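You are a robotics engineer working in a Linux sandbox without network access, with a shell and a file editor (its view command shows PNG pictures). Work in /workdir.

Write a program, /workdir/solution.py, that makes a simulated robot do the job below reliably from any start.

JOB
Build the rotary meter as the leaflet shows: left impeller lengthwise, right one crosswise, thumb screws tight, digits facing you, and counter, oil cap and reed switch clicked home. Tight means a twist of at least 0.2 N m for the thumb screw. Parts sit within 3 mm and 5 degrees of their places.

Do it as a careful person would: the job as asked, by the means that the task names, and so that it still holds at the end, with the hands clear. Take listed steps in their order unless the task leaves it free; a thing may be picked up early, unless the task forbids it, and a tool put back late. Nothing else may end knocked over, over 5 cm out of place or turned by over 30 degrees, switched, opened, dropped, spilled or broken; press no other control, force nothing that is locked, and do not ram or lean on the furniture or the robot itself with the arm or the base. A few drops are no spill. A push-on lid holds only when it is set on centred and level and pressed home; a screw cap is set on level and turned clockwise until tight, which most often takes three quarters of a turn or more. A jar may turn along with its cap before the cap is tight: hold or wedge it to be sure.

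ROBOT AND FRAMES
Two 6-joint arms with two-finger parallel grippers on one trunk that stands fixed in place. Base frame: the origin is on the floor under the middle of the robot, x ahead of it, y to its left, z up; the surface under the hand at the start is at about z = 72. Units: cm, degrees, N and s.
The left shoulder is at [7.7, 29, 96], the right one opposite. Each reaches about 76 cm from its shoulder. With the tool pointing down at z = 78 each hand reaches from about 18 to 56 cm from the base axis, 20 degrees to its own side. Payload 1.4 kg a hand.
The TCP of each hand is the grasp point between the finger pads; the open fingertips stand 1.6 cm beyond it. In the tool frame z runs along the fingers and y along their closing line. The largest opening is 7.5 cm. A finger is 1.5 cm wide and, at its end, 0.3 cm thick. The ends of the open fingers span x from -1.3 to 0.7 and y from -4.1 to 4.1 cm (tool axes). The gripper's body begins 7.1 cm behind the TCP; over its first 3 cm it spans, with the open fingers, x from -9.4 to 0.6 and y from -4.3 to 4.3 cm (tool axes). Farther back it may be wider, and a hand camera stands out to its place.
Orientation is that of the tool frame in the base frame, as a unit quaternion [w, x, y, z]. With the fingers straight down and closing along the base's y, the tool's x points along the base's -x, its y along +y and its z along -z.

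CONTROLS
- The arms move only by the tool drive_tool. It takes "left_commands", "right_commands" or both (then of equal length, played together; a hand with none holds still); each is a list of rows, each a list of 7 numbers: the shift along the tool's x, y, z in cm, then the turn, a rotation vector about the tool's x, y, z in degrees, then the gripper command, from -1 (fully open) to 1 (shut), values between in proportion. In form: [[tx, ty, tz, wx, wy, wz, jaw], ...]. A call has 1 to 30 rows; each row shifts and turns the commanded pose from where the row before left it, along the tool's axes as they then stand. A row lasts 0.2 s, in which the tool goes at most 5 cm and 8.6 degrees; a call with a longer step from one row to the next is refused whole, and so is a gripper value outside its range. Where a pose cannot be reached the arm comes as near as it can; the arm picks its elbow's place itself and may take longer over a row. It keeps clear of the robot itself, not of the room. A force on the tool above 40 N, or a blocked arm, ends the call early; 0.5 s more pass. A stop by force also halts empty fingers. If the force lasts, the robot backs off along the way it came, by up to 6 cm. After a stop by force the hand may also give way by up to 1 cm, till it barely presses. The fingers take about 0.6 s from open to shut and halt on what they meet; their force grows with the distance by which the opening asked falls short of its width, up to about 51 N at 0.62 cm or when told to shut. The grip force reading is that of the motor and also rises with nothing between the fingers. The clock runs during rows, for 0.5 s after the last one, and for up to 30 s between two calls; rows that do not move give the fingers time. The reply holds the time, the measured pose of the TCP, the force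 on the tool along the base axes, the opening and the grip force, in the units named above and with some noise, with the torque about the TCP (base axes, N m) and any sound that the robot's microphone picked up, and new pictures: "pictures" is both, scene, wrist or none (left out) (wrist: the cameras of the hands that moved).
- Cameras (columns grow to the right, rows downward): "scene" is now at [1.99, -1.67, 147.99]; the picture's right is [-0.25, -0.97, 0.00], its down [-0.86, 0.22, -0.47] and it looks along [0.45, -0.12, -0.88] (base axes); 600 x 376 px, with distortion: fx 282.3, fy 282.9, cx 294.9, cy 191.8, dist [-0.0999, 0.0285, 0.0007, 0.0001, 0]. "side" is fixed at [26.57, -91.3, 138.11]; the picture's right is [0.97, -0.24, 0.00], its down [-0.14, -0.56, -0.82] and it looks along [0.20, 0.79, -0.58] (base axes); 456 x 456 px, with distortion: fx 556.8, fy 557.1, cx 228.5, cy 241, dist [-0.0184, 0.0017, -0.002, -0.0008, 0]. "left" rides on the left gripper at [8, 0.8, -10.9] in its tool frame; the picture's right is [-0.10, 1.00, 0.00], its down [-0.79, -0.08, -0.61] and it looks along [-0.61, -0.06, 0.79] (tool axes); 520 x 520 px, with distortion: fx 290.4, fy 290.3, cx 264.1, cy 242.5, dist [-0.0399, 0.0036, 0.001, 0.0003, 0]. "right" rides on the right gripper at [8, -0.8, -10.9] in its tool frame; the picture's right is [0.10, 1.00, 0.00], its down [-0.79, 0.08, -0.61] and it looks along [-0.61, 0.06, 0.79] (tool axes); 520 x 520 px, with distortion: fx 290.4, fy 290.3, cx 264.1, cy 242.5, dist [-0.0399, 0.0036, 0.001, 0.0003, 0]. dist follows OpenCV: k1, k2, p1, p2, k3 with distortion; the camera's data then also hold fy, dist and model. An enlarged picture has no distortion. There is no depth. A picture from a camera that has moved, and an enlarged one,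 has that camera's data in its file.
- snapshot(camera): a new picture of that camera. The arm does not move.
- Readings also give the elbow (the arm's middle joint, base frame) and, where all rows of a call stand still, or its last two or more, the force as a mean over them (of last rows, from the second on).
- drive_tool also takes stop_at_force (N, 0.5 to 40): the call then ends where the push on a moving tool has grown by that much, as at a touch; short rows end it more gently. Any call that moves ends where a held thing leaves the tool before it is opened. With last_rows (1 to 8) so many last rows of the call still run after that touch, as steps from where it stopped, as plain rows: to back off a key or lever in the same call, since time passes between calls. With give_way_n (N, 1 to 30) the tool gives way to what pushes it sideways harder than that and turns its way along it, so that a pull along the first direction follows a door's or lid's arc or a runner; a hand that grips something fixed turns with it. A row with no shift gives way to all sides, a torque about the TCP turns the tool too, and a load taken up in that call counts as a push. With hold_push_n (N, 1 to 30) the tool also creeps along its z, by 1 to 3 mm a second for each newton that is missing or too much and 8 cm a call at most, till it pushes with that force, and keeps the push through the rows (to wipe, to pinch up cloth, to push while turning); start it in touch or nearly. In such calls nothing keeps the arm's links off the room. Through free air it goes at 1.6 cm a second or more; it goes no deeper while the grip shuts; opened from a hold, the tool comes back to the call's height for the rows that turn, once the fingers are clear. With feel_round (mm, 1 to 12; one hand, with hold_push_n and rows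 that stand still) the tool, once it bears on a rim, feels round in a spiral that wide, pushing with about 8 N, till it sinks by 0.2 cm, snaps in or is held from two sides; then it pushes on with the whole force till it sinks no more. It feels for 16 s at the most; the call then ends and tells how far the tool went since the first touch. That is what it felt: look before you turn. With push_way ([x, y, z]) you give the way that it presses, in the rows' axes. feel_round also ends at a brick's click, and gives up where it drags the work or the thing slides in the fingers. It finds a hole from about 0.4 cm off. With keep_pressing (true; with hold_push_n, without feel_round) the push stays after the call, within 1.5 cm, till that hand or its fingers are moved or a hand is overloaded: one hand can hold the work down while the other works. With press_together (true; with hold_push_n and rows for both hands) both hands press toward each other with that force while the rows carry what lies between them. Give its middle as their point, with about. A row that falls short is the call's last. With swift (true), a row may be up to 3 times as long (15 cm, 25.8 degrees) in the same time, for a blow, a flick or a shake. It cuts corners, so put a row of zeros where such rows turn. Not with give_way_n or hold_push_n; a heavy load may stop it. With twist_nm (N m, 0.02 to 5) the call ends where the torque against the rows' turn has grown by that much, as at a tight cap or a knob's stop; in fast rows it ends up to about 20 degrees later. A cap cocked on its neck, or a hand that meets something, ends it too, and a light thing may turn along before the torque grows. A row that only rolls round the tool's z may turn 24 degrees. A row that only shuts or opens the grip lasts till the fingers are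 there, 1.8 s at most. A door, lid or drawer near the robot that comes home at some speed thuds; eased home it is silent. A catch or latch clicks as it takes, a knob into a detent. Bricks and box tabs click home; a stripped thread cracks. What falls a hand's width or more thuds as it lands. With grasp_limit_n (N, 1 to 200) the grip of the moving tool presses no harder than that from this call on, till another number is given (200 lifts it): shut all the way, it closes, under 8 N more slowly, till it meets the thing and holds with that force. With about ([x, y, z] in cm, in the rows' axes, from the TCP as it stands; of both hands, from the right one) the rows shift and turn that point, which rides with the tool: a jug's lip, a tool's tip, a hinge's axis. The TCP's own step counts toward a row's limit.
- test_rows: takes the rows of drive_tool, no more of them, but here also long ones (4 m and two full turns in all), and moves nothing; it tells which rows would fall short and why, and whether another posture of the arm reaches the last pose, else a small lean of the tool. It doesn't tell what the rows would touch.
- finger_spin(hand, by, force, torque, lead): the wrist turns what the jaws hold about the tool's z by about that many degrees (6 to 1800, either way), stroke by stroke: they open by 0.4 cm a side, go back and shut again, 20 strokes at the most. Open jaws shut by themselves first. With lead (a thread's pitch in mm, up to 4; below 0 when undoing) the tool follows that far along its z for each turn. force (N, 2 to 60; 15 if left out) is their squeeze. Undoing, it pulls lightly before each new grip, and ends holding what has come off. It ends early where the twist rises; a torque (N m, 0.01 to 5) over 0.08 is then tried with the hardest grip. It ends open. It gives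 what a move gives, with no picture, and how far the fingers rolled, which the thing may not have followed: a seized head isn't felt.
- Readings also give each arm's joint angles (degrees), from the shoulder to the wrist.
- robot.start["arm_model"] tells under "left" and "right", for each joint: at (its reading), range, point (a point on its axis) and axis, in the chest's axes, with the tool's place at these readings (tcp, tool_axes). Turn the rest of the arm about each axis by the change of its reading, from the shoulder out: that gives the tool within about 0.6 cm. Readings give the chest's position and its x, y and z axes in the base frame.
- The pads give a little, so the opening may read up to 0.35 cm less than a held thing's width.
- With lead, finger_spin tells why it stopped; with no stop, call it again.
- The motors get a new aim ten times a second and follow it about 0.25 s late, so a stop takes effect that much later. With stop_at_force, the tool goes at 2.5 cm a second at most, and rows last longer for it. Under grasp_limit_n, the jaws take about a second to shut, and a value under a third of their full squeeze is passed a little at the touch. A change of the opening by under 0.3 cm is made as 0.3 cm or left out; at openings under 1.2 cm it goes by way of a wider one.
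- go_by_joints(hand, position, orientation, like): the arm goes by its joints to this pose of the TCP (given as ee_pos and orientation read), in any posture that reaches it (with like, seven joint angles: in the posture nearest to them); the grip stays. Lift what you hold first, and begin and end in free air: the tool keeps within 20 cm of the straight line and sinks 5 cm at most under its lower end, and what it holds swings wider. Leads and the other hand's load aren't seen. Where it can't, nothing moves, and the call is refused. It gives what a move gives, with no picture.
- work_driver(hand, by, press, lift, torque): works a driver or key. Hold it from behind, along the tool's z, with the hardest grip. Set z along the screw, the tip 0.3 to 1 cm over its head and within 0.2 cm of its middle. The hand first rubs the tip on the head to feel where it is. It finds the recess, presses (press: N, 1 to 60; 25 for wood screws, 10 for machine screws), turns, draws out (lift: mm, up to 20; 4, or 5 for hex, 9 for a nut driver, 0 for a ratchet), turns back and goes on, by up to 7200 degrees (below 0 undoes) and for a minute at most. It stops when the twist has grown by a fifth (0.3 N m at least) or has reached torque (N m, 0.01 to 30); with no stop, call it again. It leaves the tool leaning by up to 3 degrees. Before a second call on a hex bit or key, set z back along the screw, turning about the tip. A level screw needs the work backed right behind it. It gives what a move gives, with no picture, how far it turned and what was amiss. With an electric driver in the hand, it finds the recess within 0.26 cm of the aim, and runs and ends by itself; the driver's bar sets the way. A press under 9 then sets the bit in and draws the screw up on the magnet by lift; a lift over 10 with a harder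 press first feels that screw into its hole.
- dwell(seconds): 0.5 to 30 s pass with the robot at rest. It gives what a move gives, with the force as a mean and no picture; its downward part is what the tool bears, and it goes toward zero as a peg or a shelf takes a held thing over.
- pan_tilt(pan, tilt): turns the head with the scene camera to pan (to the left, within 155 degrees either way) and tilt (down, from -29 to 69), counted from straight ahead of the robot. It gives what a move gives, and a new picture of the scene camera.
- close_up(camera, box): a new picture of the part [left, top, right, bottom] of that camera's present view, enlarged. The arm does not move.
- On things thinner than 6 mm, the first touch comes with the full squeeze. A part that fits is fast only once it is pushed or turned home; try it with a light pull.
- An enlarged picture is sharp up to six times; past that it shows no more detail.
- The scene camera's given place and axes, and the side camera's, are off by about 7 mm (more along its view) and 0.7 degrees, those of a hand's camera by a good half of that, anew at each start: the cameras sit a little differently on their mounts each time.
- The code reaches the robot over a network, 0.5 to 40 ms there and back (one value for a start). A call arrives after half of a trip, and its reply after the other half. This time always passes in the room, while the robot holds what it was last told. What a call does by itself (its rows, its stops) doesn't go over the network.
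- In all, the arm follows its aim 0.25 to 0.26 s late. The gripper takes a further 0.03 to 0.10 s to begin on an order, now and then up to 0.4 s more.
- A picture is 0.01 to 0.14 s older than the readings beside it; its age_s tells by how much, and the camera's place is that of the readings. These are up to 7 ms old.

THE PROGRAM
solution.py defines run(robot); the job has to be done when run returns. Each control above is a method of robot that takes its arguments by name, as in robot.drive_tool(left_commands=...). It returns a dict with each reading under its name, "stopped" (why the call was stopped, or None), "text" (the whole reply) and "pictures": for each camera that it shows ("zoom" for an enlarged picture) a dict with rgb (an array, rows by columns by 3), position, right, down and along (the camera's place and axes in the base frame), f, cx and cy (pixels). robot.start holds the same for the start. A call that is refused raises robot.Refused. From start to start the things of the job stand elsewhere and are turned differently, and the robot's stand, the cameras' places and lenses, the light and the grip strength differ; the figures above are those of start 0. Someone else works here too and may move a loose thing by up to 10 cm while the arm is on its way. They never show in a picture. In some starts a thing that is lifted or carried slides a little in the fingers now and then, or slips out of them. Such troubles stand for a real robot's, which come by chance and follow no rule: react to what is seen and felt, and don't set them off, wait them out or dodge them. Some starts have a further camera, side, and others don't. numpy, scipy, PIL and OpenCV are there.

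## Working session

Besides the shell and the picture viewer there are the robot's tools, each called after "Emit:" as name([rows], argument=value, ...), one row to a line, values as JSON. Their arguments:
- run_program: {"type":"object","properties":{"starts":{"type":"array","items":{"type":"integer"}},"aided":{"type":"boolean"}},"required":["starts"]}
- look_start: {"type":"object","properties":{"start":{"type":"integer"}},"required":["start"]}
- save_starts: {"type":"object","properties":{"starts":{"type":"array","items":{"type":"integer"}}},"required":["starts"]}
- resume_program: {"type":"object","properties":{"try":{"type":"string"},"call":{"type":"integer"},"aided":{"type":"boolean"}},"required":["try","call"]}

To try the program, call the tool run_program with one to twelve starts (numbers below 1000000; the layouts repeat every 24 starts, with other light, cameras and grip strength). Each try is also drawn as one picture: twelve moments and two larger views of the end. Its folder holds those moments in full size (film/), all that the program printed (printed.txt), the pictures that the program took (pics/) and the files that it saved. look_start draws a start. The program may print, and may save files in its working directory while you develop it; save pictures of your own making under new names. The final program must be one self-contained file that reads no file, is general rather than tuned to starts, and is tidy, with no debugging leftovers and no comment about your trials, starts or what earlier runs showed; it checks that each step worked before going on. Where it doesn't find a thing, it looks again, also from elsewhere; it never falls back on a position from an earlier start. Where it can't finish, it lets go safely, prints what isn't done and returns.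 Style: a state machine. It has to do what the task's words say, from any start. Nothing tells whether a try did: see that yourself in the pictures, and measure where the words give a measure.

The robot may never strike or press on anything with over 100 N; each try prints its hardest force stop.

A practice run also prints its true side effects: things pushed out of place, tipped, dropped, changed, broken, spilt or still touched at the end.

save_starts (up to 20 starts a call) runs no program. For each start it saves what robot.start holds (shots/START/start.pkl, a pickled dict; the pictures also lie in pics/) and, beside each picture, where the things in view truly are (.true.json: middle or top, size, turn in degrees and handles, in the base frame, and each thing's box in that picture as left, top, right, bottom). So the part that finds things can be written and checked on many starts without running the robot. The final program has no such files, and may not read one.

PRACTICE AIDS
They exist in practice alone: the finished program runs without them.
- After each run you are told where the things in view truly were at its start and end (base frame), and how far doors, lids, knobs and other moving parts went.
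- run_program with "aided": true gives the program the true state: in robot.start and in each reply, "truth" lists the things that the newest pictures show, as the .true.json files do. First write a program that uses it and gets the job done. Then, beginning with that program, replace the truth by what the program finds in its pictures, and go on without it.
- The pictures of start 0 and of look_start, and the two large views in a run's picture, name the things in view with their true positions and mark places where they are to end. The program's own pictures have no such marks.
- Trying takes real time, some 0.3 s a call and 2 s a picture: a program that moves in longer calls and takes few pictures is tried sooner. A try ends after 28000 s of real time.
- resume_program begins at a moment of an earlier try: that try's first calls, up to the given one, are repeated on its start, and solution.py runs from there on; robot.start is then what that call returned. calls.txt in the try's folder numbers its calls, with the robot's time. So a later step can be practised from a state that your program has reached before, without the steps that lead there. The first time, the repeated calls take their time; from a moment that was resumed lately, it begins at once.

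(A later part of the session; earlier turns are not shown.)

```bash
cd /workdir && cat src/h_plan.py
```

```text
# ---------------------------------------------------------------------------
# Planning: which hand takes a part how, and by what way it goes
# ---------------------------------------------------------------------------

DOWN = pose(rotation=np.diag([-1.0, 1.0, -1.0]))
YAWS = np.arange(0, 360, 10)
PITCHES = np.arange(-140, 141, 5)
LEAST_ROOM, AMPLE_ROOM = 0.2, 1.2       # between an open finger and the part


class Grasps:
    """All ways to hold a kind of part: one row for each grip and pitch, one column for each yaw.

    spare tells by how much fingers that come from the side may stay back, and still reach past the part's axis.
    """

    def __init__(self, kind):
        rows = [self._row(kind, grip, pitch) for grip in kind.grips for pitch in PITCHES * DEG]
        self.frames, self.widths, self.spare, self.costs = map(np.array, zip(*rows))
        self.period = len(YAWS) // kind.folds if kind.folds else 1

    @staticmethod
    def _row(kind, grip, pitch):
        frames = turn("z", YAWS * DEG) @ grip.frame @ turn("y", -pitch) @ DOWN @ pose(-PINCH)
        skin = apply(inverse(frames), kind.shape.skin[::3])
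        fingers, rest = Hand(grip.width).distances(skin)
        fits = np.where(abs(skin[..., 1]) > grip.width / 2 + 0.1, fingers, 1).min(1) > 0.3
        if grip.pitches:
            fits = grip.pitches[0] <= pitch / DEG <= grip.pitches[1]
        fits &= (rest.min(1) > 1.2) & np.isin(YAWS, grip.yaws or YAWS)
        spare = 0.6 + (0.55 * abs(np.cos(pitch)) - 0.22) / abs(np.sin(pitch)) if abs(pitch) > 44 * DEG else 0.01
        return frames, grip.width, spare, np.where(fits, grip.cost, np.inf)


@functools.cache
def grasps_of(kind):
    return Grasps(kind)


def off_the_table(tools, hand):
    """Tool poses, drawn back along their z as far as it takes for the fingertips to clear the table."""
    sunk = np.maximum(TABLE + 0.03 - apply(tools, hand.tips)[..., 2].min(-1), 0)
    raised = np.array(tools)
    raised[..., :3, 3] += tools[..., :3, 2] * (sunk / np.minimum(tools[..., 2, 2], -0.1))[..., None]
    return raised


def tightness(room, scale):
    """The cost of having only so much room."""
    return np.where(room > 0.02, (scale / np.maximum(room, 0.02)) ** 2, np.inf)


class Clutter:
    """What stands on the table, as points of its skin; shunned are tool poses at which something has failed."""

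    CELL, CORNER, CELLS = 0.5, np.array([-40.0, -100.0]), (300, 400)

    def __init__(self, points, shunned=()):
        self.points, self.shunned = points, shunned
        self.heights = np.full(self.CELLS, TABLE, np.float32)
        self.heights[:int((DECK_FRONT + 1 - self.CORNER[0]) / self.CELL)] = DECK_TOP + 1
        np.maximum.at(self.heights, self._cells(points), points[:, 2])
        self.heights = cv2.dilate(self.heights, cv2.getStructuringElement(cv2.MORPH_ELLIPSE, (11, 11)))

    def _cells(self, points):
        cells = np.clip((points[..., :2] - self.CORNER) / self.CELL, 0, np.subtract(self.CELLS, 1)).astype(int)
        return cells[..., 0], cells[..., 1]

    def height_near(self, points):
        return self.heights[self._cells(points)]

    def clearances(self, tools, hand):
        """For each tool pose and the way down to it, the room round the fingers and round the rest of the hand."""
        away = self.points - tools[:, :3, 3].mean(0)
        near = self.points[length(away[:, :2]) < 19]
        rooms = np.full(len(tools), 9.0), apply(tools, hand.corners)[..., 2].min(1) - TABLE
        for rise in (0.0, 2.5):
            distances = hand.distances(apply(inverse(tools), near - rise * UP).astype(np.float32))
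            rooms = [np.minimum(room, gaps.min(1, initial=9)) for room, gaps in zip(rooms, distances)]
            near = near[near[:, 2] > tools[:, 2, 3].min()]
        return rooms

    def room(self, points, above=0.2):
        """How far, seen from above, points lie from all that rises higher than so much over the table."""
        return KDTree(self.points[self.points[:, 2] > TABLE + above, :2]).query(points[..., :2])[0]

    def opening(self, tool, width):
        """How wide to open the fingers round a part: as wide as the things next to it allow."""
        room = self.clearances(tool[None], Hand(width + 2 * LEAST_ROOM))[0][0]
        most = AMPLE_ROOM if abs(tool[2, 1]) < 0.1 else 1.5 * LEAST_ROOM
        return min(width + 2 * np.clip(LEAST_ROOM + 0.6 * room, LEAST_ROOM, most), WIDEST)

    def route(self, arm, goal, clearance=2.0):
        """Joints from where the arm is to the goal's, raised over whatever lies between."""
        linkage = arm.linkage
        tools = linkage.tool(np.linspace(arm.joints, goal, 60))
        hands = [Hand(width, linkage.mirror) for width in (arm.width, WIDEST * (1 - arm.jaw) / 2)]
        points = np.vstack([part for hand in hands for part in (hand.tips, hand.corners)])
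        if arm.held:
            points = np.vstack([points, apply(arm.held.frame, arm.held.shape.skin[::5])])
        swept = apply(tools, points)
        level = tools[:, 2, 3] + np.maximum((self.height_near(swept) + clearance - swept[..., 2]).max(1), 0)
        level = maximum_filter1d(level, 15)
        raised = tools.copy()
        raised[:, 2, 3] = np.minimum(np.maximum.accumulate(level), np.maximum.accumulate(level[::-1])[::-1])
        return timed(linkage, linkage.joints(np.array([tools[0], *raised, tools[-1]])), 14 if arm.held else 19)


def timed(linkage, path, speed):
    """Rows along a path of joints, with a soft start and end; speed is in cm/s."""
    tools = linkage.tool(path)
    gaps = np.array([gap_between(a, b) for a, b in zip(tools, tools[1:])])
    run = np.r_[0, np.cumsum(np.maximum(length(gaps[:, :3]), 25 * length(gaps[:, 3:])))]
    steps = np.convolve(np.ones(1 + int(run[-1] / (0.2 * speed))), (1, 3, 3, 2, 0.7))
    marks = np.cumsum(steps) / steps.sum() * run[-1]
    return np.array([np.interp(marks, run, angles) for angles in path.T]).T


class Access:
    """The cost of each grasp, by each arm, of a part at a frame, to which the hand goes down from rise above.

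    The room that a row of grasps has among the clutter is counted in only when that row is checked.
    """

    def __init__(self, arms, clutter, kind, frame, rise):
        self.arms, self.clutter, self.grasps = arms, clutter, grasps_of(kind)
        self.tools = frame @ self.grasps.frames
        self.costs = np.full((len(arms), *self.grasps.costs.shape), np.inf)
        self.checked = set()
        usable = np.isfinite(self.grasps.costs) & (self.tools[..., 2, 2] < -0.2)
        tools = self.tools[usable]
        pitch, lean = -np.arcsin(tools[:, 2, :2].T) / DEG
        awkward = self.grasps.costs[usable] / 2 + ((pitch - 8) / 50) ** 2 + (lean / 25) ** 2
        for tool in clutter.shunned:
            awkward += np.exp(-(((tools - tool) * (3, 3, 3, 0.3)) ** 2).sum((1, 2)))
        for arm, costs in zip(arms, self.costs):
            margin = np.minimum(arm.margin(tools), arm.margin(shift(z=rise) @ tools))
            costs[usable] = awkward + np.where(margin > 0, 1.5 * np.exp(-abs(margin) / (10 * DEG)), np.inf)

    def check(self, side, row):
        """Tells whether the row was still to be checked."""
        costs = self.costs[side, row]
        usable = np.isfinite(costs)
        if (side, row) in self.checked or not usable.any():
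            return False
        self.checked.add((side, row))
        hand = Hand(self.grasps.widths[row] + 2 * LEAST_ROOM, self.arms[side].linkage.mirror)
        tools = off_the_table(self.tools[row, usable], hand)
        drawn_back = length((tools - self.tools[row, usable])[:, :3, 3]) / self.grasps.spare[row]
        tips = apply(tools, hand.tips)[..., 2].min(1) - TABLE
        fingers, rest = self.clutter.clearances(tools, hand)
        costs[usable] += (np.where(drawn_back < 1, 3 * drawn_back ** 2, np.inf)
                          + tightness(tips + 0.05, 0.08) + tightness(fingers, 0.25) + tightness(rest, 0.9))
        return True

    def least(self):
        while self.check(*np.unravel_index(self.costs.argmin(), self.costs.shape)[:2]):
            pass
        return self.costs.min()


@dataclass
class Plan:
    """A hand takes a part with the tool at grasp in the part's frame, and sets it at a place, turned by spin."""

    cost: float
    arm: Arm
    part: Thing
    grasp: np.ndarray
    width: float
    place: Place
    spin: np.ndarray


def cheapest(plans):
    return min(plans, key=lambda plan: plan.cost)


def plan_strokes(arms, clutter, meter, screw, place):
    """The hold at which each stroke on a screw begins, and the angle that the hand can turn from there."""
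    access = Access(arms, clutter, screw.kind, meter @ place.frame, 2.5)
    columns = range(3, 13)
    while True:
        totals = np.array([sum(np.roll(access.costs, k, 2) for k in range(count + 1)) / (count + 1) + 30 / count
                           for count in columns])
        widest, side, row, first = np.unravel_index(totals.argmin(), totals.shape)
        if not access.check(side, row):
            break
    spin = turn("z", yaw_of(inverse(meter) @ screw.pose))
    grasp = inverse(spin) @ access.grasps.frames[row, first]
    plan = Plan(totals.min(), arms[side], screw, grasp, access.grasps.widths[row], place, spin)
    return plan, YAWS[columns[widest]] * DEG


class Planner:
    """Finds the cheapest way to bring a part to a place: at once, or by setting it down and taking it anew."""

    DETOUR = 3.0

    def __init__(self, arms, clutter, meter, part):
        self.arms, self.clutter, self.meter, self.part = arms, clutter, meter, part
        self.grasps = grasps_of(part.kind)
        self.taking = Access(arms, clutter, part.kind, part.pose, 2.5)

    def plan(self, place):
        setting = self._access(place)
        direct = self._best(self.taking, setting, place)
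        if direct.cost < self.DETOUR + self.taking.least() + setting.least() + 0.7:
            return direct
        return cheapest([direct, *self.detours(place)])

    def detours(self, place):
        """Ways by a spare place, until one is found that can hardly be bettered."""
        setting = self._access(place)
        least = self.DETOUR + self.taking.least() + setting.least()
        best = np.inf
        for count, spare in enumerate(self._spare_places()):
            if best <= least + 1 + 0.05 * count:
                return
            resting = self._access(spare)
            detour = self._best(self.taking, resting, spare)
            detour.cost += self.DETOUR + self._best(resting, setting, place).cost
            best = min(best, detour.cost)
            yield detour

    def _access(self, place):
        frame = shift(z=place.drop) @ self.meter @ place.frame
        return Access(self.arms, self.clutter, place.kind, frame, place.entry + 1.5)

    def _best(self, taking, setting, place):
        """Grasps that differ by a turn after which the part looks the same are one and the same hold."""
        period = self.grasps.period
        ends = [end.costs.reshape(*end.costs.shape[:2], -1, period) for end in (taking, setting)]
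        while True:
            total = ends[0].min(2) + ends[1].min(2)
            side, row, phase = np.unravel_index(total.argmin(), total.shape)
            if not (taking.check(side, row) or setting.check(side, row)):
                break
        first, last = (costs[side, row, :, phase].argmin() * period + phase for costs in ends)
        return Plan(total.min(), self.arms[side], self.part, self.grasps.frames[row, first], self.grasps.widths[row],
                    place, turn("z", (YAWS[last] - YAWS[first]) * DEG))

    def _spare_places(self):
        """Empty holes of the rack, then free spots of the mat that both hands reach well."""
        kind, room = self.part.kind, self.clutter.room
        for hole in kind.holes:
            if room(apply(self.meter, hole), RACK_TOP + 0.5) > length(kind.shape.corners[:, :2]).max() + 0.5:
                yield Place("rack", kind, shift(*hole), ((RACK_TOP - hole[2], 0),))
        spots = np.array(list(itertools.product(range(-28, 29, 2), range(-18, 13, 2), (0,))))
        points = apply(self.meter, spots)
        awkward = np.max([abs(length((points - arm.linkage.base)[:, :2]) - 40) for arm in self.arms], 0)
        awkward += 5 * np.maximum(kind.shape.radius + 3 - room(points), 0)
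        rest = kind.rests[bool(kind.holes)]
        for _ in range(5):
            spot = spots[awkward.argmin()]
            awkward[length(spots - spot) < 7] = np.inf
            for frame in turn("z", np.arange(0, 360, 30 if rest.lying or kind.folds else 360) * DEG) @ rest.frame:
                frame = pose(spot - apply(frame, kind.shape.middle) * (1, 1, 0)) @ frame
                if room(apply(self.meter @ frame, kind.shape.skin)).min() > 1.2:
                    yield Place("mat", kind, frame, leeway=0.6, push=0)
```

```bash
cd /workdir && cat src/d_parts.py
```

```text
# ---------------------------------------------------------------------------
# The meter and the hand. A part's frame lies in the middle of its foot: x right, y back, z up.
# ---------------------------------------------------------------------------

TABLE = 72.0
DECK_FRONT, DECK_TOP = 15.7, 85.2       # the slab on which the robot's arms stand
FRONT, BOARD = turn("x", np.pi / 2), shift(z=0.4) @ turn("x", 67 * DEG)
BODY_TOP, PLATE_TOP, COVER_TOP, RACK_TOP = 5.9, 7.3, 11.3, 1.6
CASE = oblong(12.8, 5.9, 0.45)
SHAFTS = ((-1.6, 0.0), (1.6, 0.0))
DOWEL_HOLES = ((-4.6, 1.8), (4.6, 1.8))
SCREW_HOLES = ((-5.3, -0.4), (5.3, -0.4))
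BOSS, NIPPLE, REED_HOLE = (-1.6, 0.0), (2.5, 1.3), (0.0, 0.6)
RACKED_IMPELLERS, RACKED_SCREWS = ((-25.5, 9, 0.8), (-16.5, 9, 0.8)), ((-25.5, 1.5, 0.4), (-16.5, 1.5, 0.4))
RACKED_DOWELS, RACKED_REED = ((-26.5, -5, 0.4), (-21, -5, 0.4)), ((-15.5, -5, 0.4),)
TEETH = 32
LOWER_RIM, UPPER_RIM, NO_RIM = (True, False), (False, True), (False, False)


class Rest:
    """A way of lying: the axis is tilted about a point of it, so far along it and so high up."""

    def __init__(self, tilt=0.0, along=0.0, height=0.0, slack=(0.5, 0.5)):
        self.tilted = turn("x", tilt * DEG) @ shift(z=-along)
        self.frame, self.slack = shift(z=height) @ self.tilted, slack
        self.lying = tilt % 180 != 0

    def covariance(self, across, degrees):
        change = adjoint(inverse(self.tilted))
        return change @ doubt((across, across, 0.12 if self.lying else 0.05), (*self.slack, degrees)) @ change.T


STANDING, IN_HOLE = Rest(), Rest(slack=(2.5, 2.5))


@dataclass
class Grip:
    """Where the fingers may close: on the origin of a frame and along its y, at some turns about the part's axis."""

    width: float
    frame: np.ndarray
    yaws: tuple = ()        # any, if none are given
    cost: float = 0.0
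    pitches: tuple = ()     # the least and the most, where the part's skin does not tell them


def grips(width, *heights, yaws=(), cost=0.0):
    return tuple(Grip(width, shift(z=height), yaws, cost + 0.25 * rank) for rank, height in enumerate(heights))


@dataclass(eq=False)
class Kind:
    name: str
    shape: Shape
    grips: tuple = ()
    folds: int = 0          # how often it looks alike in one turn about its axis; 0 for a round part
    spins: tuple = (0,)     # turns about its axis to try when matching it, for details that repeat
    rests: tuple = (STANDING,)
    holes: tuple = ()       # the places that the rack has for it
    tints: tuple = ()       # pairs of a colour and the points of its skin that have it
    weight: float = 0.2     # newtons


def drilled(shape, z, *patterns):
    for radius, places in patterns:
        for place in places:
            shape.mark(arc(radius, *place), z)
    return shape


def body_shape():
    shape = Shape(0.25).prism(CASE, 0.1, BODY_TOP).prism(oblong(16.7, 10.93), 0, 0.1, rims=UPPER_RIM)
    meet = np.arccos(1.6 / 2.41) / DEG
    chamber = arc(2.41, 1.6, 0, meet - 180, 180 - meet, 60)[:-1]
    shape.mark(np.vstack([chamber, -chamber]), BODY_TOP)
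    drilled(shape, BODY_TOP, (0.31, SCREW_HOLES), (0.39, DOWEL_HOLES))
    drilled(shape, 0.15, (0.58, itertools.product((-7.78, 7.78), (-4.8, 4.8))))
    for x in (-4.18, 4.18):
        shape.mark(oblong(2.9, 2.3, x=x, y=3.24), 2.95, FRONT)
    port = arc(2.0, 0, 3.13)
    return shape.prism(port, -5.17, 5.17, FRONT, rims=NO_RIM).mark(arc(1.49, 0, 3.13), 5.17, FRONT)


def impeller_shape():
    roll = np.exp(1j * np.linspace(0, np.pi / 2, 20, endpoint=False))
    lobe, waist = 5 * roll - roll ** 5, 1j * (3 * roll + roll ** -3)[::2]
    cycloid = np.r_[lobe, waist, -lobe, -waist] * 0.387 * np.exp(-1j * np.pi / 4)
    outline = np.c_[cycloid.real, cycloid.imag]
    shape = Shape(0.12).wall(outline - 0.028 * unit(outline), 0.8, 4.87).block(oblong(2.4, 1.5), 0.8, 4.87)
    shape.block(arc(1.1, -1.2), 0.8, 4.87).block(arc(1.1, 1.2), 0.8, 4.87)
    return shape.prism(arc(0.39), 4.87, 9.35).mark(arc(0.25), 9.5).prism(arc(0.39), 0, 0.8, rims=NO_RIM)


def dowel_shape():
    return Shape(0.1).prism(arc(0.4), 0.15, 3.45).block(arc(0.25), 0, 3.6).mark(arc(0.25), 3.6)


def ring_shape(chamfer, height, *radii):
    shape = Shape(0.1).block(arc(1.1 - chamfer), 0, chamfer).prism(arc(1.1), chamfer, height)
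    return drilled(shape, height, *((radius, [(0, 0)]) for radius in radii))


def gear_shape():
    angles = (np.arange(TEETH)[:, None] + [-0.38, -0.14, 0.14, 0.38]).ravel() * 2 * np.pi / TEETH
    teeth = np.tile([1.476, 1.663, 1.663, 1.476], TEETH)[:, None] * np.c_[np.cos(angles), np.sin(angles)]
    return Shape(0.08).block(arc(1.55), 0, 0.8).mark(teeth, 0.8).prism(arc(0.8), 0.8, 1.4).mark(arc(0.455), 1.4)


def plate_shape():
    return drilled(Shape().prism(CASE, 0, 1.4), 1.4, (1.14, SHAFTS), (0.36, SCREW_HOLES), (0.43, DOWEL_HOLES))


def cover_shape():
    shape = Shape().prism(CASE, 0, 4).prism(arc(0.9, *BOSS), 4, 4.75).prism(arc(0.5, *NIPPLE), 4, 4.8)
    return drilled(shape, 4, (0.365, SCREW_HOLES))


def screw_shape():
    shape = Shape(0.04).wall(arc(0.3), 0.2, 0.2, rims=LOWER_RIM)
    shape.spacing = 0.1
    shape.block(arc(0.15), 0, 0.2).prism(arc(0.3), 0.2, 6.33, rims=NO_RIM).prism(arc(0.59), 6.33, 7.02, rims=LOWER_RIM)
    return shape.prism(arc(1.25), 7.02, 8.1, rims=LOWER_RIM).block(arc(1.1), 8.1, 8.3).mark(arc(1.096), 8.3)


def counter_shape():
    shape = Shape(0.15).prism(oblong(4.6, 4.0, 0.29), 0, 3.6).mark(arc(0.44, *REED_HOLE), 3.6)
    return shape.mark(oblong(4.02, 2.02, y=2.08), 2.02, FRONT).mark(oblong(3.69, 1.15, y=2.3), 2.02, FRONT)


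def reed_shape():
    shape = Shape(0.1).prism(arc(0.74), 1.35, 3.3).prism(arc(0.4), 3.4, 3.9, rims=LOWER_RIM).mark(arc(0.31), 4.0)
    return shape.prism(arc(0.4), 0.12, 1.35, rims=LOWER_RIM).block(arc(0.3), 0, 0.12)


def rack_shape():
    shape = Shape(0.3).prism(oblong(16, 18.9, 0.45, -21, 2.25), 0, RACK_TOP)
    holes = ((0.44, RACKED_IMPELLERS), (0.36, RACKED_SCREWS), (0.47, RACKED_DOWELS + RACKED_REED))
    return drilled(shape, RACK_TOP, *((radius, np.array(places)[:, :2]) for radius, places in holes))


def leaflet_shape():
    sheet = oblong(42, 40, x=-12.1, y=20)
    corners = apply(BOARD, at_height(sheet, 0))
    return Shape(0.5).block(sheet, -0.4, 0, BOARD).solid(np.vstack([corners, corners * (1, 1, 0)]))


def figure_shape():
    """The dark view from above in the lower right corner of the leaflet, by which the leaflet is found."""
    shape = Shape(0.3).block(oblong(10.4, 7.2, y=4.85), -0.4, 0, BOARD).mark(oblong(10.4, 7.2, y=4.85), 0, BOARD)
    return shape.mark(oblong(8.1, 3.9, 0.3, y=4.85), 0, BOARD).mark(oblong(17.6, 0.02), 0, BOARD)


def neighbours_shape():
    """The tray to the left of the mat, and the other station with its glass tube to the right."""
    shape = Shape(0.5).block(oblong(18.4, 43, 0.5, -45.3, 2.6), 0, 3).block(oblong(11, 18, 0.5, 41, 2), 0, 1.6)
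    return shape.block(oblong(30, 25, 1, 52, -1.5), 0, 5).block(arc(1.5, 38.2, 8.5), 0, 14)


def rings(radius, *heights, at=(0, 0)):
    return np.vstack([at_height(arc(radius, *at, count=12), z) for z in heights])


# A colour: weights for the logarithms of red, green and blue, and the least that their sum comes to.
RED, GREEN, BLUE = ((1, -1, 0), 0.16), ((-0.5, 1, -0.5), 0.08), ((-1, 0, 1), 0.14)
YELLOW, DARK, NOT_BLACK = ((0.5, 0.5, -1), 0.06), ((-0.33, -0.33, -0.33), 0.15), ((0.33, 0.33, 0.33), -0.6)
NOT_YELLOW = ((-0.5, -0.5, 1), -0.16)
ACROSS, LENGTHWISE, LEVEL = (0, 180), (90, 270), (2, 0.5)
BY_THE_BORES = (Grip(1.1, shift(z=1.6), LENGTHWISE, 6, (9, 41)),)
BY_A_LOBE = tuple(Grip(4.07, shift(x, 0, 2.83) @ turn("x", -np.pi / 2) @ turn("z", facing), ACROSS, 2)
                  for x in (-1.7, 1.7) for facing in (0, np.pi))

BODY = Kind("meter body", body_shape(), folds=1, tints=((YELLOW, at_height(oblong(11, 4.6), BODY_TOP)),))
RACK = Kind("rack", rack_shape(), folds=1)
LEAFLET = Kind("leaflet", leaflet_shape(), folds=1)
FIGURE = Kind("figure", figure_shape(), folds=1, tints=((DARK, apply(BOARD, at_height(oblong(9, 5, 0.3, y=4.85), 0))),))
NEIGHBOURS = Kind("neighbours", neighbours_shape())
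IMPELLER = Kind("impeller", impeller_shape(), grips(0.78, 7.0, 8.2) + grips(4.6, 3.6, 2.0, yaws=LENGTHWISE)
                + BY_A_LOBE, folds=2, rests=(STANDING, *(Rest(tilt, 0.8, 1.08, (5, 3)) for tilt in (90, 73, 57))),
                holes=RACKED_IMPELLERS, weight=1.1,
                tints=((DARK, np.vstack([rings(1.1, 2, 4, at=(x, 0)) for x in (-1.2, 1.2)])),))
DOWEL = Kind("dowel pin", dowel_shape(), grips(0.8, 2.4, 2.7), rests=(STANDING, Rest(90, 1.8, 0.4, LEVEL)),
             holes=RACKED_DOWELS)
PLATE = Kind("head plate", plate_shape(), grips(5.9, 0.8, 1.0, 1.15, yaws=ACROSS) + BY_THE_BORES, folds=1, weight=2.8,
             tints=((DARK, np.vstack([rings(0.2, 1.4, at=hole) for hole in DOWEL_HOLES])),
                    (NOT_YELLOW, at_height(oblong(7, 4.6), 1.4))))
BEARING = Kind("ball bearing", ring_shape(0.1, 1.1, 0.893, 0.6, 0.525), grips(2.2, 1.1, 1.2, 0.95),
               tints=((RED, rings(0.75, 1.1)),))
GEAR = Kind("timing gear", gear_shape(), grips(3.1, 0.85, 1.0, 1.1),
            spins=tuple(np.arange(-1, 2) * 2 * np.pi / TEETH / 3))
MAGNET = Kind("magnet coupling", ring_shape(0.03, 1.2, 0.945, 0.62, 0.45), grips(2.2, 0.95, 1.1, 1.25),
              tints=((RED, np.vstack([rings(1.02, 1.2), rings(1.1, 0.3, 0.6, 0.9)])),))
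COVER = Kind("gear cover", cover_shape(), grips(5.9, 2.0, 3.0, yaws=ACROSS), folds=1, weight=5.0,
             tints=((YELLOW, at_height(oblong(8, 5), 4)),))
SCREW = Kind("thumb screw", screw_shape(), grips(2.4, 7.65) + grips(0.57, 4.8, cost=3),
             rests=(STANDING, *(Rest(tilt, 7.65, 1.25, (4, 0.5)) for tilt in (82, 96, 102))),
             holes=RACKED_SCREWS,
             tints=((DARK, np.vstack([rings(1.2, 7.4, 7.9), rings(0.6, 8.3)])), (NOT_BLACK, rings(0.26, 2, 3.5, 5))))
COUNTER = Kind("counter", counter_shape(), grips(4.0, 2.0, 2.8, yaws=ACROSS) + grips(4.6, 2.0, 2.8, yaws=LENGTHWISE), folds=1,
               tints=((DARK, rings(0.2, 3.6, at=REED_HOLE)),), weight=0.7)
CAP = Kind("oil cap", Shape(0.1).prism(arc(0.9), 0, 1.68).mark(arc(0.78), 1.8), grips(1.8, 1.0, 1.3),
           rests=(STANDING, Rest(90, 0.9, 0.9, LEVEL)), tints=((BLUE, rings(0.9, 0.6, 1.2)),))
REED = Kind("reed switch", reed_shape(), grips(1.46, 2.4, 2.8), rests=(STANDING, Rest(90, 2.3, 0.75, LEVEL)),
            holes=RACKED_REED, tints=((GREEN, rings(0.74, 1.8, 2.3, 2.8)),))


@dataclass(eq=False)
class Place:
    """Where a part is to go, in the frame of the meter's body."""

    name: str
    kind: Kind
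    frame: np.ndarray
    gates: tuple = ()       # where it threads in or on: how high above its place, and at which level of the part
    drop: float = 0.0       # it is let go so far above its place, where the fingers can't follow it
    leeway: float = 0.25    # and may be let go so much higher still
    push: float = 3.0       # newtons
    clicks: bool = False
    thread: float = 0.0     # so far it is screwed down to here, from where an earlier step has set it

    @property
    def entry(self):
        return self.gates[0][0] if self.gates else 0.0

    @property
    def clear(self):
        """So far above its place the part's foot is level with the first gate."""
        return sum(self.gates[0]) if self.gates else 0.0


def both(kind, spots, z, prefix="", **how):
    return [Place(f"{prefix}{side} {kind.name}", kind, shift(*spot, z), **how)
            for side, spot in zip(("left", "right"), spots)]


LEAFLET_STEPS = (
    Place("left impeller", IMPELLER, shift(*SHAFTS[0], 0.9), ((4.2, 0.8), (0.8, 0))),
    Place("right impeller", IMPELLER, shift(*SHAFTS[1], 0.9) @ turn("z", np.pi / 2), ((4.2, 0.8), (0.8, 0))),
    *both(DOWEL, DOWEL_HOLES, 4.7, gates=((1.2, 0),), push=8),
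    Place("head plate", PLATE, shift(z=BODY_TOP), ((4.5, 0), (2.4, 0)), push=6),
    *both(BEARING, SHAFTS, 6.6, gates=((3.8, 0),), drop=0.35, leeway=0.3),
    *both(GEAR, SHAFTS, 7.7, gates=((2.7, 0),), push=6),
    Place("magnet coupling", MAGNET, shift(*SHAFTS[0], 9.1), ((1.3, 0),), push=6),
    Place("gear cover", COVER, shift(z=PLATE_TOP), ((3.1, 0), (1.0, 0)), push=6),
    *both(SCREW, SCREW_HOLES, 5.6, gates=((5.7, 0),), drop=0.4, leeway=2.0, push=0),
    *both(SCREW, SCREW_HOLES, 5.0, "tight ", thread=0.6),
    Place("counter", COUNTER, shift(*BOSS, COVER_TOP), ((0.8, 0),), clicks=True),
    Place("oil cap", CAP, shift(*NIPPLE, COVER_TOP), ((0.9, 0),), clicks=True),
    Place("reed switch", REED, shift(*BOSS) @ shift(*REED_HOLE, 13.7), ((1.2, 0),), clicks=True),
)

WIDEST, UNLIMITED_GRIP = 7.5, 200
PINCH = np.array([0.0, 0.0, 1.0])       # the point between the pads, in the tool's frame, that takes a part
FINGER = np.array([                     # cross-sections of a finger: z, back edge, inner face, outer face
    (1.6, -0.51, 0.0, 0.285), (-1.06, -2.82, 0.06, 0.77), (-2.8, -4.42, 0.2, 1.47),
    (-4.3, -6.5, 0.2, 2.1), (-5.0, -9.4, 0.2, 2.3), (-7.1, -9.4, 0.2, 2.3)])
FINGER_FRONT = 0.645


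@functools.cache
def fingers_shape(width):
    shape = Shape(0.12)
    for side in (-1, 1):
        sections = [np.array([(x, side * (width / 2 + y), z) for x, y in
                              ((FINGER_FRONT, inner), (FINGER_FRONT, outer), (back, outer), (back, inner))])
                    for z, back, inner, outer in FINGER]
        shape.loft(sections[:3]).solid(np.vstack(sections[2:]))
    return shape


class Hand:
    """The room that a hand takes up, in the tool's frame. Its camera sits a little to one side."""

    def __init__(self, width, mirror=0):
        self.width = width
        self.camera = shift(8.75, -0.87 * mirror, -11.85) @ turn("y", -37.6 * DEG)
        fingers = [(x, side * (width / 2 + outer), z) for z, back, _, outer in FINGER
                   for x in (FINGER_FRONT, back) for side in (-1, 1)]
        self.tips = np.array(fingers[:4])
        self.corners = np.vstack([fingers[4:], *itertools.product((-9.4, 0.6), (-4.3, 4.3), (-7.0,)),
                                  apply(self.camera, list(itertools.product((-1.25, 1.25), repeat=3)))])

    def distances(self, points):
        """About how far points lie from the fingers, and from the rest of the hand."""
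        x, y, z = np.moveaxis(points, -1, 0)
        depth, back, _, outer = FINGER[::-1].T
        aside = abs(y) - self.width / 2
        fingers = np.maximum.reduce([x - FINGER_FRONT, 0.75 * (np.interp(z, depth, back) - x), z - depth[-1],
                                     depth[0] - z, -aside, aside - np.interp(z, depth, outer)])
        rails = np.maximum.reduce([abs(x + 4.4) - 5.0, abs(y) - 4.3, abs(z + 8.0) - 1.2])
        motor = np.maximum(np.hypot(x + 4.4, y) - 2.9, z + 8.0)
        bracket = np.maximum.reduce([abs(x - 3) - 5, abs(y) - 1.2, abs(z + 11.85) - 0.6])
        camera = abs(apply(inverse(self.camera), points)).max(-1) - 1.25
        return fingers, np.minimum.reduce([rails, motor, bracket, camera])
```

```bash
cd /workdir && cat exp/hooks.py exp/ck.py exp/simple.py devlog.py build.py plan.py; cat src/f_belief.py
```

```text
import pickle,time,traceback
OUT=open('out.txt','w',buffering=1);FITS=open('fits.pkl','wb')
np.set_printoptions(precision=2,suppress=True,linewidth=220)
class G_: robot=None;scene=None;B=None;truth={}
def say(*a): print(re.sub(' +',' ',' '.join(map(str,a))).replace('[ ','['),file=OUT)
U_=np.array([1,1,1,DEG,DEG,DEG])
def wrapm(cls,name):
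    def deco(f):
        old=getattr(cls,name);setattr(cls,name,lambda self,*a,**k:f(old,self,*a,**k))
    return deco
@wrapm(Scene,'__init__')
def _(old,s,robot): G_.scene=s;old(s,robot)
@wrapm(Scene,'_fit')
def _(old,s,cam,pic,t,prior):
    f=old(s,cam,pic,t,prior);G_.fits.append(f);return f
@wrapm(Scene,'match')
def _(old,s,cam,pic,t,slack=None):
    G_.fits=[];P=t.pose;C=cam.pose;view=inverse(C)
    scr=[(o.kind.name,view@o.pose,o.parent.width if o.kind.name=='fingers' else 0) for o in s.things(t,s.leaflet,s.neighbours)+[a.fingers for a in s.arms if a.fingers is not t] if length(o.middle-t.middle)<20]
    ok=old(s,cam,pic,t,slack);F=G_.fits;f=F[-1] if F[-1].match>s.LEAST_MATCH and F[-1].merit>F[0].merit+.06 else F[0]
    say('\t#%d %s %s m%.2f n%d s%.1f'%(G_.robot.n,cam.name[0],t.kind.name.split()[-1],f.match,f.count,f.surprise),gap_between(P,C@f.frame)/U_,'WIDE(%.2f)'%F[0].match if f is not F[0] else '','' if ok else 'REJ')
    pickle.dump(dict(n=G_.robot.n,cam=cam.name,name=t.kind.name,exp=f.expected,frame=f.frame,prior=np.linalg.inv(f.stiffness),match=f.match,scr=scr,w=t.parent.width if isinstance(t.parent,Arm) else None),FITS);FITS.flush()
    return ok
def truth_of(t):
    s=G_.scene;c=[x for x in G_.robot.last.get('truth',[]) if x['name']==t.kind.name]
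    mine=apply(inverse(s.meter.pose),t.middle)
    if not c or G_.B is None: return 'belief %s'%mine
    x=min(c,key=lambda x:length(apply(inverse(G_.B),x['centre'])-mine))
    return 'TRUE %s foot %.1f yaw %d tilt %d belief %s yaw %.0f tilt %.0f'%(apply(inverse(G_.B),x['centre']).round(1),x['foot_top_z'][0]-72,wrap(x['yaw']-yaw_of(G_.B)/DEG,360),x['tilt'],mine,yaw_of(inverse(s.meter.pose)@t.pose)/DEG,tilt_of(t.pose)/DEG)
@wrapm(Scene,'_take_in')
def _(old,s,cam,kind,find):
    m=s.missing(kind);old(s,cam,kind,find)
    if m and m[0].found: say('FOUND',kind.name,'%.1f'%find.score,truth_of(m[0]))
@wrapm(Scene,'survey')
def _(old,s):
    old(s);say('MISSING',[p.kind.name for p in s.parts if not p.found],'leaflet',s.leaflet.found)
    pickle.dump((s.meter.pose,[(t.kind.name,inverse(s.meter.pose)@t.pose) for t in s.things()]),open('lay%d.pkl'%G_.robot.n,'wb'))
def begin(robot):
    G_.robot=robot=Log(robot);robot.last=robot.start
    try: G_.B=body_from_truth(robot.start['truth'])
    except Exception: pass
    return robot
def stamp(a=None):
    r=G_.robot.last;return '#%d t%.0f'%(G_.robot.n,G_.t)
G_.t=0
@wrapm(Arm,'note')
def _(old,a,reply):
    old(a,reply);G_.t=reply['t'];extra=[l for l in reply['text'].split('\n') if not l.startswith(('left_','right_','left joints','right joints','t:','chest','head p'))]
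    if extra: say('\tTEXT',stamp(),extra)
@wrapm(Arm,'press')
def _(old,a,force,point,shake=0.):
    p=apply(a.pose,point);old(a,force,point,shake);say('\tpress',force,shake,stamp(),apply(a.pose,point)-p,'F',a.reading('ft_force'))
@wrapm(Descent,'trim')
def _(old,d,level,tol,tries):
    e=d._miss(d.dipped(level),level);n=G_.robot.n;r=old(d,level,tol,tries)
    say('\ttrim %.1f'%level,'x%d'%(G_.robot.n-n),e[:2],d._miss(d.dipped(level),level)/U_,'h%.2f'%d.height);return r
@wrapm(Descent,'square')
def _(old,d,h,level,deg):
    n=G_.robot.n;old(d,h,level,deg)
    if G_.robot.n>n: say('\tsquare x%d'%(G_.robot.n-n),d._miss(d.plumb(level))[3:]/DEG)
@wrapm(Handling,'__init__')
def _(old,t,scene,p):
    old(t,scene,p);k=p.arm.linkage
    say('PLAN',p.part.kind.name,'->',p.place.name,p.arm.side,'c%.1f w%.2f'%(p.cost,p.width),'pinch',apply(p.grasp,PINCH),'rel%.0f'%(np.arctan2(-p.grasp[2,0],-p.grasp[2,2])/DEG),(k.joints(p.part.pose@p.grasp)/DEG).round(),(k.joints(t.seat@p.grasp)/DEG).round())
@wrapm(Job,'_set_back')
def _(old,j,reason,state,w=1): say('SETBACK',stamp(),reason);return old(j,reason,state,w)
@wrapm(Tightening,'_turn')
def _(old,t,h):
    r=old(t,h);say('\tstroke',stamp(),'%.0f h%.2f'%(t.sweep/DEG,h),r,t.arm.width,t.arm.reading('grasp_force'),t.arm.reading('ft_force'),truth_of(t.part).split('bel')[0]);return r
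def hook_state(name):
    @wrapm(Job,name)
    def _(old,j):
        c=time.process_time();say(name.upper(),stamp());r=old(j);t=j.work
        if name in('lift',): say('\tin hand',step_of(t.part.frame@t.plan.grasp)/U_,'w',t.arm.width,truth_of(t.part))
        if name in('insert','press','check'): say('\t=',t.place.name,gap_between(t.seat,t.part.pose)/U_,truth_of(t.part))
        if time.process_time()-c>8: say('\tcpu %.0f'%(time.process_time()-c))
        return r
for st_ in State:
    if st_ is not State.DONE: hook_state(st_.name.lower())
print_=print
def print(*a,**k):
    if k: print_(*a,**k)
    elif not str(a[0]).startswith('Setback'): say('PRINT',*a)
def run(robot):
    robot=begin(robot)
    try: Job(robot).run();say('END',stamp(),'cpu %.0f'%time.process_time())
    except Exception: say(traceback.format_exc())
import os
def _ids(robot):
    d={'robot':robot}
    for k,v in globals().items():
        if isinstance(v,(Kind,Rest)) or (isinstance(v,type) and v.__module__==Kind.__module__): d[k]=v
        if isinstance(v,Kind): d[k+'.shape']=v.shape
    for p in LEAFLET_STEPS: d['step '+p.name]=p
    return d
def ck_save(job,state,path):
    back={id(v):k for k,v in _ids(job.robot).items()}
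    class P(pickle.Pickler):
        def persistent_id(s,o): return back.get(id(o)) or ('fingers' if isinstance(o,Shape) else None)
    with open(path,'wb') as f: P(f).dump((job,state,G_.B))
def ck_load(robot,path):
    d=_ids(robot);d['fingers']=fingers_shape(4.)
    class U(pickle.Unpickler):
        def persistent_load(s,k): return d[k]
    job,state,G_.B=U(open(path,'rb')).load();G_.scene=job.scene
    for a in job.scene.arms: a.fingers.shape=fingers_shape(a.width);a.reply={k:v for k,v in a.reply.items() if k!='pictures'}
    return job,state
def ck_state(name):
    @wrapm(Job,name)
    def _(old,j):
        os.makedirs('ck',exist_ok=True);ck_save(j,name,'ck/%d_%s.pkl'%(G_.robot.n,name));return old(j)
for st_ in ('choose','insert','tighten','grasp'): ck_state(st_)
DOWN=pose(rotation=np.diag([-1.,1,-1]))
def tp(p,yaw=0,pitch=0,side=0): return pose(p)@turn('z',yaw*DEG)@turn('y',-pitch*DEG)@turn('x',side*DEG)@DOWN
def read_tool(r,h):
    q=r[h+'_orientation'];return pose(r[h+'_ee_pos'],Rotation.from_quat([*q[1:],q[0]]).as_matrix())
class SArm:
    def __init__(s,robot,h):
        s.robot=robot;s.h=h;s.k=Linkage(robot.start,h);s.T=read_tool(robot.start,h);s.q=s.k.joints(s.T);s.jaw=-1
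    def play(s,Q,**kw):
        rows=[]
        for q in Q:
            T=s.k.tool(q);d=step_of(inverse(s.T)@T);rows.append([*map(float,d[:3]),*map(float,d[3:]/DEG),s.jaw]);s.T=T;s.q=q
        for i in range(0,len(rows),30): r=s.robot.drive_tool(**{s.h+'_commands':rows[i:i+30]},**(kw if i+30>=len(rows) else {}))
        s.r=r;return r
    def goq(s,q,wait=3,**kw):
        n=1
        while True:
            Q=np.linspace(s.q,q,n+1);T=s.k.tool(Q);D=np.array([step_of(inverse(a)@b) for a,b in zip(T,T[1:])])
            if length(D[:,:3]).max()<4.8 and length(D[:,3:]).max()<8.3*DEG:break
            n+=1
        return s.play(list(Q[1:])+[q]*wait,**kw)
    def go(s,T,**kw):
        q=s.k.joints(T)
        assert s.k.margin(q)>0,q/DEG
        return s.goq(q,**kw)
def px(p,P):
    d=np.array(P)-p['position']
    return p['cx']+p['f']*d@p['right']/(d@p['along']),p['cy']+p['f']*d@p['down']/(d@p['along'])
def campose(p): return pose(p['position'],Rotation.from_matrix(np.array([p['right'],p['down'],p['along']]).T).as_matrix())
def body_from_truth(tr):
    P=[t for t in tr if t['name']=='dowel pin'];y=P[0]['yaw']*DEG;R=turn('z',y)
    t=min(P,key=lambda t:np.array(t['centre'])@R[:3,0])
    return pose([*t['centre'][:2],72])@R@shift(26.5,5.0)
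import pickle,time
class Log:
    def __init__(s,robot):
        s._r=robot;s.start=robot.start;s.Refused=robot.Refused;s._f=open('log.pkl','wb');s.n=0;s._dump('start',{},robot.start,0)
    def _dump(s,name,kw,r,dt):
        r=dict(r);r['pictures']={k:{a:b for a,b in v.items() if a!='rgb'} for k,v in (r.get('pictures') or {}).items()}
        pickle.dump((s.n,name,kw,r,dt),s._f);s._f.flush()
    def __getattr__(s,name):
        f=getattr(s._r,name)
        def g(**kw):
            t=time.time();s.n+=1;r=f(**kw);s._dump(name,kw,r,time.time()-t);s.last=r;return r
        return g
def load(d):
    f=open(d+'/log.pkl','rb');L=[]
    while True:
        try:L.append(pickle.load(f))
        except EOFError:return L
import sys,glob
parts=sorted(glob.glob('/workdir/src/*.py'))
s=''.join(open(f).read() for f in parts)
for f in sys.argv[1:]: s+='\n'+open(f).read()
open('/workdir/solution.py','w').write(s.rstrip()+'\n')
open('/workdir/lib.py','w').write(''.join(open(f).read() for f in parts)+'\n'+open('/workdir/exp/simple.py').read())
compile(s,'solution.py','exec')
from dev import *
import os
class FA:
    def __init__(s,st,h): s.linkage=Linkage(st,h);s.side=h;s.offsets=np.zeros(6)
    margin=Arm.margin
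class FT:
    def __init__(s,k,T): s.kind=k;s.shape=k.shape;s.pose=T;s.built=False
def layout(s):
    fn=f'/workdir/lay/lay{s}.pkl'
    if s>11:
        d=glob.glob(f'runs/01[56]_start{s}')[0];return (*pickle.load(open(glob.glob(d+'/lay*.pkl')[0],'rb')),load(d)[0][3])
    if not os.path.exists(fn):
        p=surveyed(s);known=[(BODY,np.eye(4)),(RACK,np.eye(4)),(NEIGHBOURS,np.eye(4))]
        known.append((LEAFLET,Search(p,p.T,FIGURE).finds(Patch((12,20,0),(16,10),(STANDING,),range(-10,11,10)))[0].frame))
        for t in p.truth:
            if t['name'] not in KIND: continue
            k=KIND[t['name']];c=apply(inverse(p.B),t['centre'])
            if t['tilt']<10: f=inverse(p.B)@pose([*t['centre'][:2],t['foot_top_z'][0]])@turn('z',t['yaw']*DEG)
            else: f=Search(p,p.T,k).finds(Patch((*c[:2],0),(1,1),k.rests),lambda f:abs(tilt_of(f.frame)/DEG-t['tilt'])<10)[0].frame
            known.append((k,f))
        pickle.dump((p.B,[(k.name,f) for k,f in known],load(p.dir)[0][3]),open(fn,'wb'));surveyed.cache_clear()
    return pickle.load(open(fn,'rb'))
def check(s,B,known,st):
    arms=[FA(st,h) for h in('left','right')];T=[FT(KIND[n],B@f) for n,f in known];out=[];t0=time.time()
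    for pl in LEAFLET_STEPS:
        for i in range(3):
            P=[Planner(arms,Clutter(np.vstack([apply(o.pose,o.shape.skin) for o in T if o is not t])),B,t).plan(pl) for t in T if t.kind is pl.kind and not t.built]
            p=min(P,key=lambda p:p.cost)
            tool=B@p.place.frame@p.spin@p.grasp
            out.append('%s %s%.1f p%d/%d%s'%(pl.kind.name.split()[-1][:3],p.arm.side[0].upper(),p.cost,180-tilt_of(p.part.pose@p.grasp)/DEG,180-tilt_of(tool)/DEG,'' if p.place is pl else ' ->'+p.place.name))
            p.part.pose=B@p.place.frame
            if p.place is pl: p.part.built=True;break
    print(s,'%.0fs'%(time.time()-t0),'|'.join(out),flush=True)
if __name__=='__main__':
    for s in map(int,sys.argv[1:]): check(s,*layout(s))
# ---------------------------------------------------------------------------
# What is believed about arms, cameras and things: one Kalman filter over a tree of frames
# ---------------------------------------------------------------------------

def adjoint(frame):
    """Carries a small shift and turn from a frame's own axes to the outer ones."""
    result = np.zeros((6, 6))
    result[:3, :3] = result[3:, 3:] = frame[:3, :3]
    result[:3, 3:] = np.cross(frame[:3, 3], frame[:3, :3].T).T
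    return result


def doubt(shifts, degrees, axes=np.eye(3)):
    """A covariance from standard deviations of shift and turn along the rows of axes."""
    rows = np.kron(np.eye(2), axes) * np.r_[np.broadcast_to(shifts, 3), np.broadcast_to(degrees, 3) * DEG][:, None]
    return rows.T @ rows


class Belief:
    def __init__(self):
        self.covariance = np.zeros((0, 0))
        self.corrections = []

    def add(self, covariance, correct):
        """Takes in six more unknowns; correct is called with each change of them."""
        size = len(self.covariance)
        self.covariance = block_diag(self.covariance, covariance)
        self.corrections.append(correct)
        return slice(size, size + 6)

    def reset(self, slot, covariance, kept=0.0):
        self.covariance[slot] *= kept
        self.covariance[:, slot] *= kept
        self.covariance[slot, slot] += (1 - kept ** 2) * covariance

    def learn(self, rows, prior, step, information):
        """Updates by a fit that began with the covariance prior and moved by step."""
        spread = self.covariance @ rows.T
        change = spread @ np.linalg.solve(prior, step)
        self.covariance -= spread @ np.linalg.solve(np.eye(6) + information @ prior, information) @ spread.T
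        self.covariance = (self.covariance + self.covariance.T) / 2
        for correct, part in zip(self.corrections, change.reshape(-1, 6)):
            correct(part)


class Node:
    """An uncertain frame that rides on a parent: another node, an arm, or with None the robot's base."""

    def __init__(self, belief, frame, covariance, parent=None):
        self.belief, self.frame, self.parent = belief, frame, parent
        self.slot = belief.add(covariance, self._correct)

    def _correct(self, step):
        self.frame = self.frame @ nudge(step)

    @property
    def pose(self):
        return self.parent.pose @ self.frame if self.parent else self.frame

    def jacobian(self):
        rows = self.parent.jacobian() if self.parent else np.zeros((6, len(self.belief.covariance)))
        rows[:, self.slot] += adjoint(self.pose)
        return rows

    def jacobian_from(self, other):
        """How this frame, as seen from another, moves along its own axes with each unknown."""
        return adjoint(inverse(self.pose)) @ (self.jacobian() - (other.jacobian() if other else 0))

    def put(self, frame, covariance, parent=None):
        self.frame, self.parent = frame, parent
        self.belief.reset(self.slot, covariance)

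    def loosen(self, covariance):
        self.belief.covariance[self.slot, self.slot] += covariance

    def hand_to(self, parent):
        """Changes the parent, and keeps the pose and all that is known about it."""
        change = np.eye(len(self.belief.covariance))
        change[self.slot] = self.jacobian_from(parent)
        self.belief.covariance = change @ self.belief.covariance @ change.T
        self.frame, self.parent = (inverse(parent.pose) @ self.pose if parent else self.pose), parent


class Thing(Node):
    def __init__(self, belief, kind):
        super().__init__(belief, np.eye(4), doubt(1, 1))
        self.kind, self.shape = kind, kind.shape
        self.found = self.built = False
        self.doubtful = False       # it lies flat, and has been seen from afar only

    @property
    def middle(self):
        return apply(self.pose, self.shape.middle)

    @property
    def corners(self):
        return apply(self.pose, self.shape.corners)


class Camera(Node):
    SHARPEST = 6.0

    def __init__(self, robot, name, belief, frame, covariance, parent):
        super().__init__(belief, frame, covariance, parent)
        data = robot.start["pictures"][name]
        self.robot, self.name = robot, name
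        self.size = np.array(data["rgb"].shape[1::-1], float)
        self.lens = np.array([[data["f"], 0, data["cx"]], [0, data.get("fy", data["f"]), data["cy"]], [0, 0, 1]])
        self.distortion = np.array(data.get("dist", np.zeros(5)), float)

    def pixels(self, points):
        """Where points of the base frame lie in the camera's full view."""
        seen = apply(inverse(self.pose), points)
        seen[:, 2] = np.maximum(seen[:, 2], length(seen[:, :2]) / 1.6)
        return cv2.projectPoints(seen, np.zeros(3), np.zeros(3), self.lens, self.distortion)[0][:, 0]

    def enlarged(self, middle, zoom):
        half = self.size / 2 / np.clip(zoom, 1.02, self.SHARPEST)
        middle = np.clip(middle, half + 0.5, self.size - 1.5 - half)
        box = np.r_[middle - half, middle + half].tolist()
        return self.robot.close_up(camera=self.name, box=box)["pictures"]["zoom"]

    def picture_of(self, points, margin):
        """An enlarged picture that just holds some points, with a margin in cm."""
        pixels = np.clip(self.pixels(points), 0, self.size)
        border = margin * self.lens[0, 0] / length(points.mean(0) - self.pose[:3, 3])
        zoom = (self.size / (np.ptp(pixels, axis=0) + 2 * border)).min()
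        return Picture(self.enlarged((pixels.min(0) + pixels.max(0)) / 2, zoom))

    def mosaic_of(self, points, zoom):
        """A picture of some points that is put together from enlarged ones."""
        pixels = np.clip(self.pixels(points), 0, self.size)
        stride = 0.93 * self.size / zoom
        counts = np.maximum(np.ceil(np.ptp(pixels, axis=0) / stride), 1)
        grid = itertools.product(*(np.arange(count) - (count - 1) / 2 for count in counts))
        middle = (pixels.min(0) + pixels.max(0)) / 2
        return Picture(stitched([self.enlarged(middle + stride * place, zoom) for place in grid]))


class Head:
    def __init__(self, robot, belief):
        self.robot, self.belief = robot, belief
        self.pose = stated_camera(robot.start["pictures"]["scene"])
        self.camera = Camera(robot, "scene", belief, np.eye(4), doubt((0.5, 0.5, 0.9), 0.5), self)

    def jacobian(self):
        return np.zeros((6, len(self.belief.covariance)))

    def turn_to(self, point):
        x, y, z = point - self.pose[:3, 3]
        reply = self.robot.pan_tilt(pan=float(np.arctan2(y, x) / DEG),
                                    tilt=float(min(np.arctan2(-z, np.hypot(x, y)) / DEG, 68)))
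        self.pose = stated_camera(reply["pictures"]["scene"])
```

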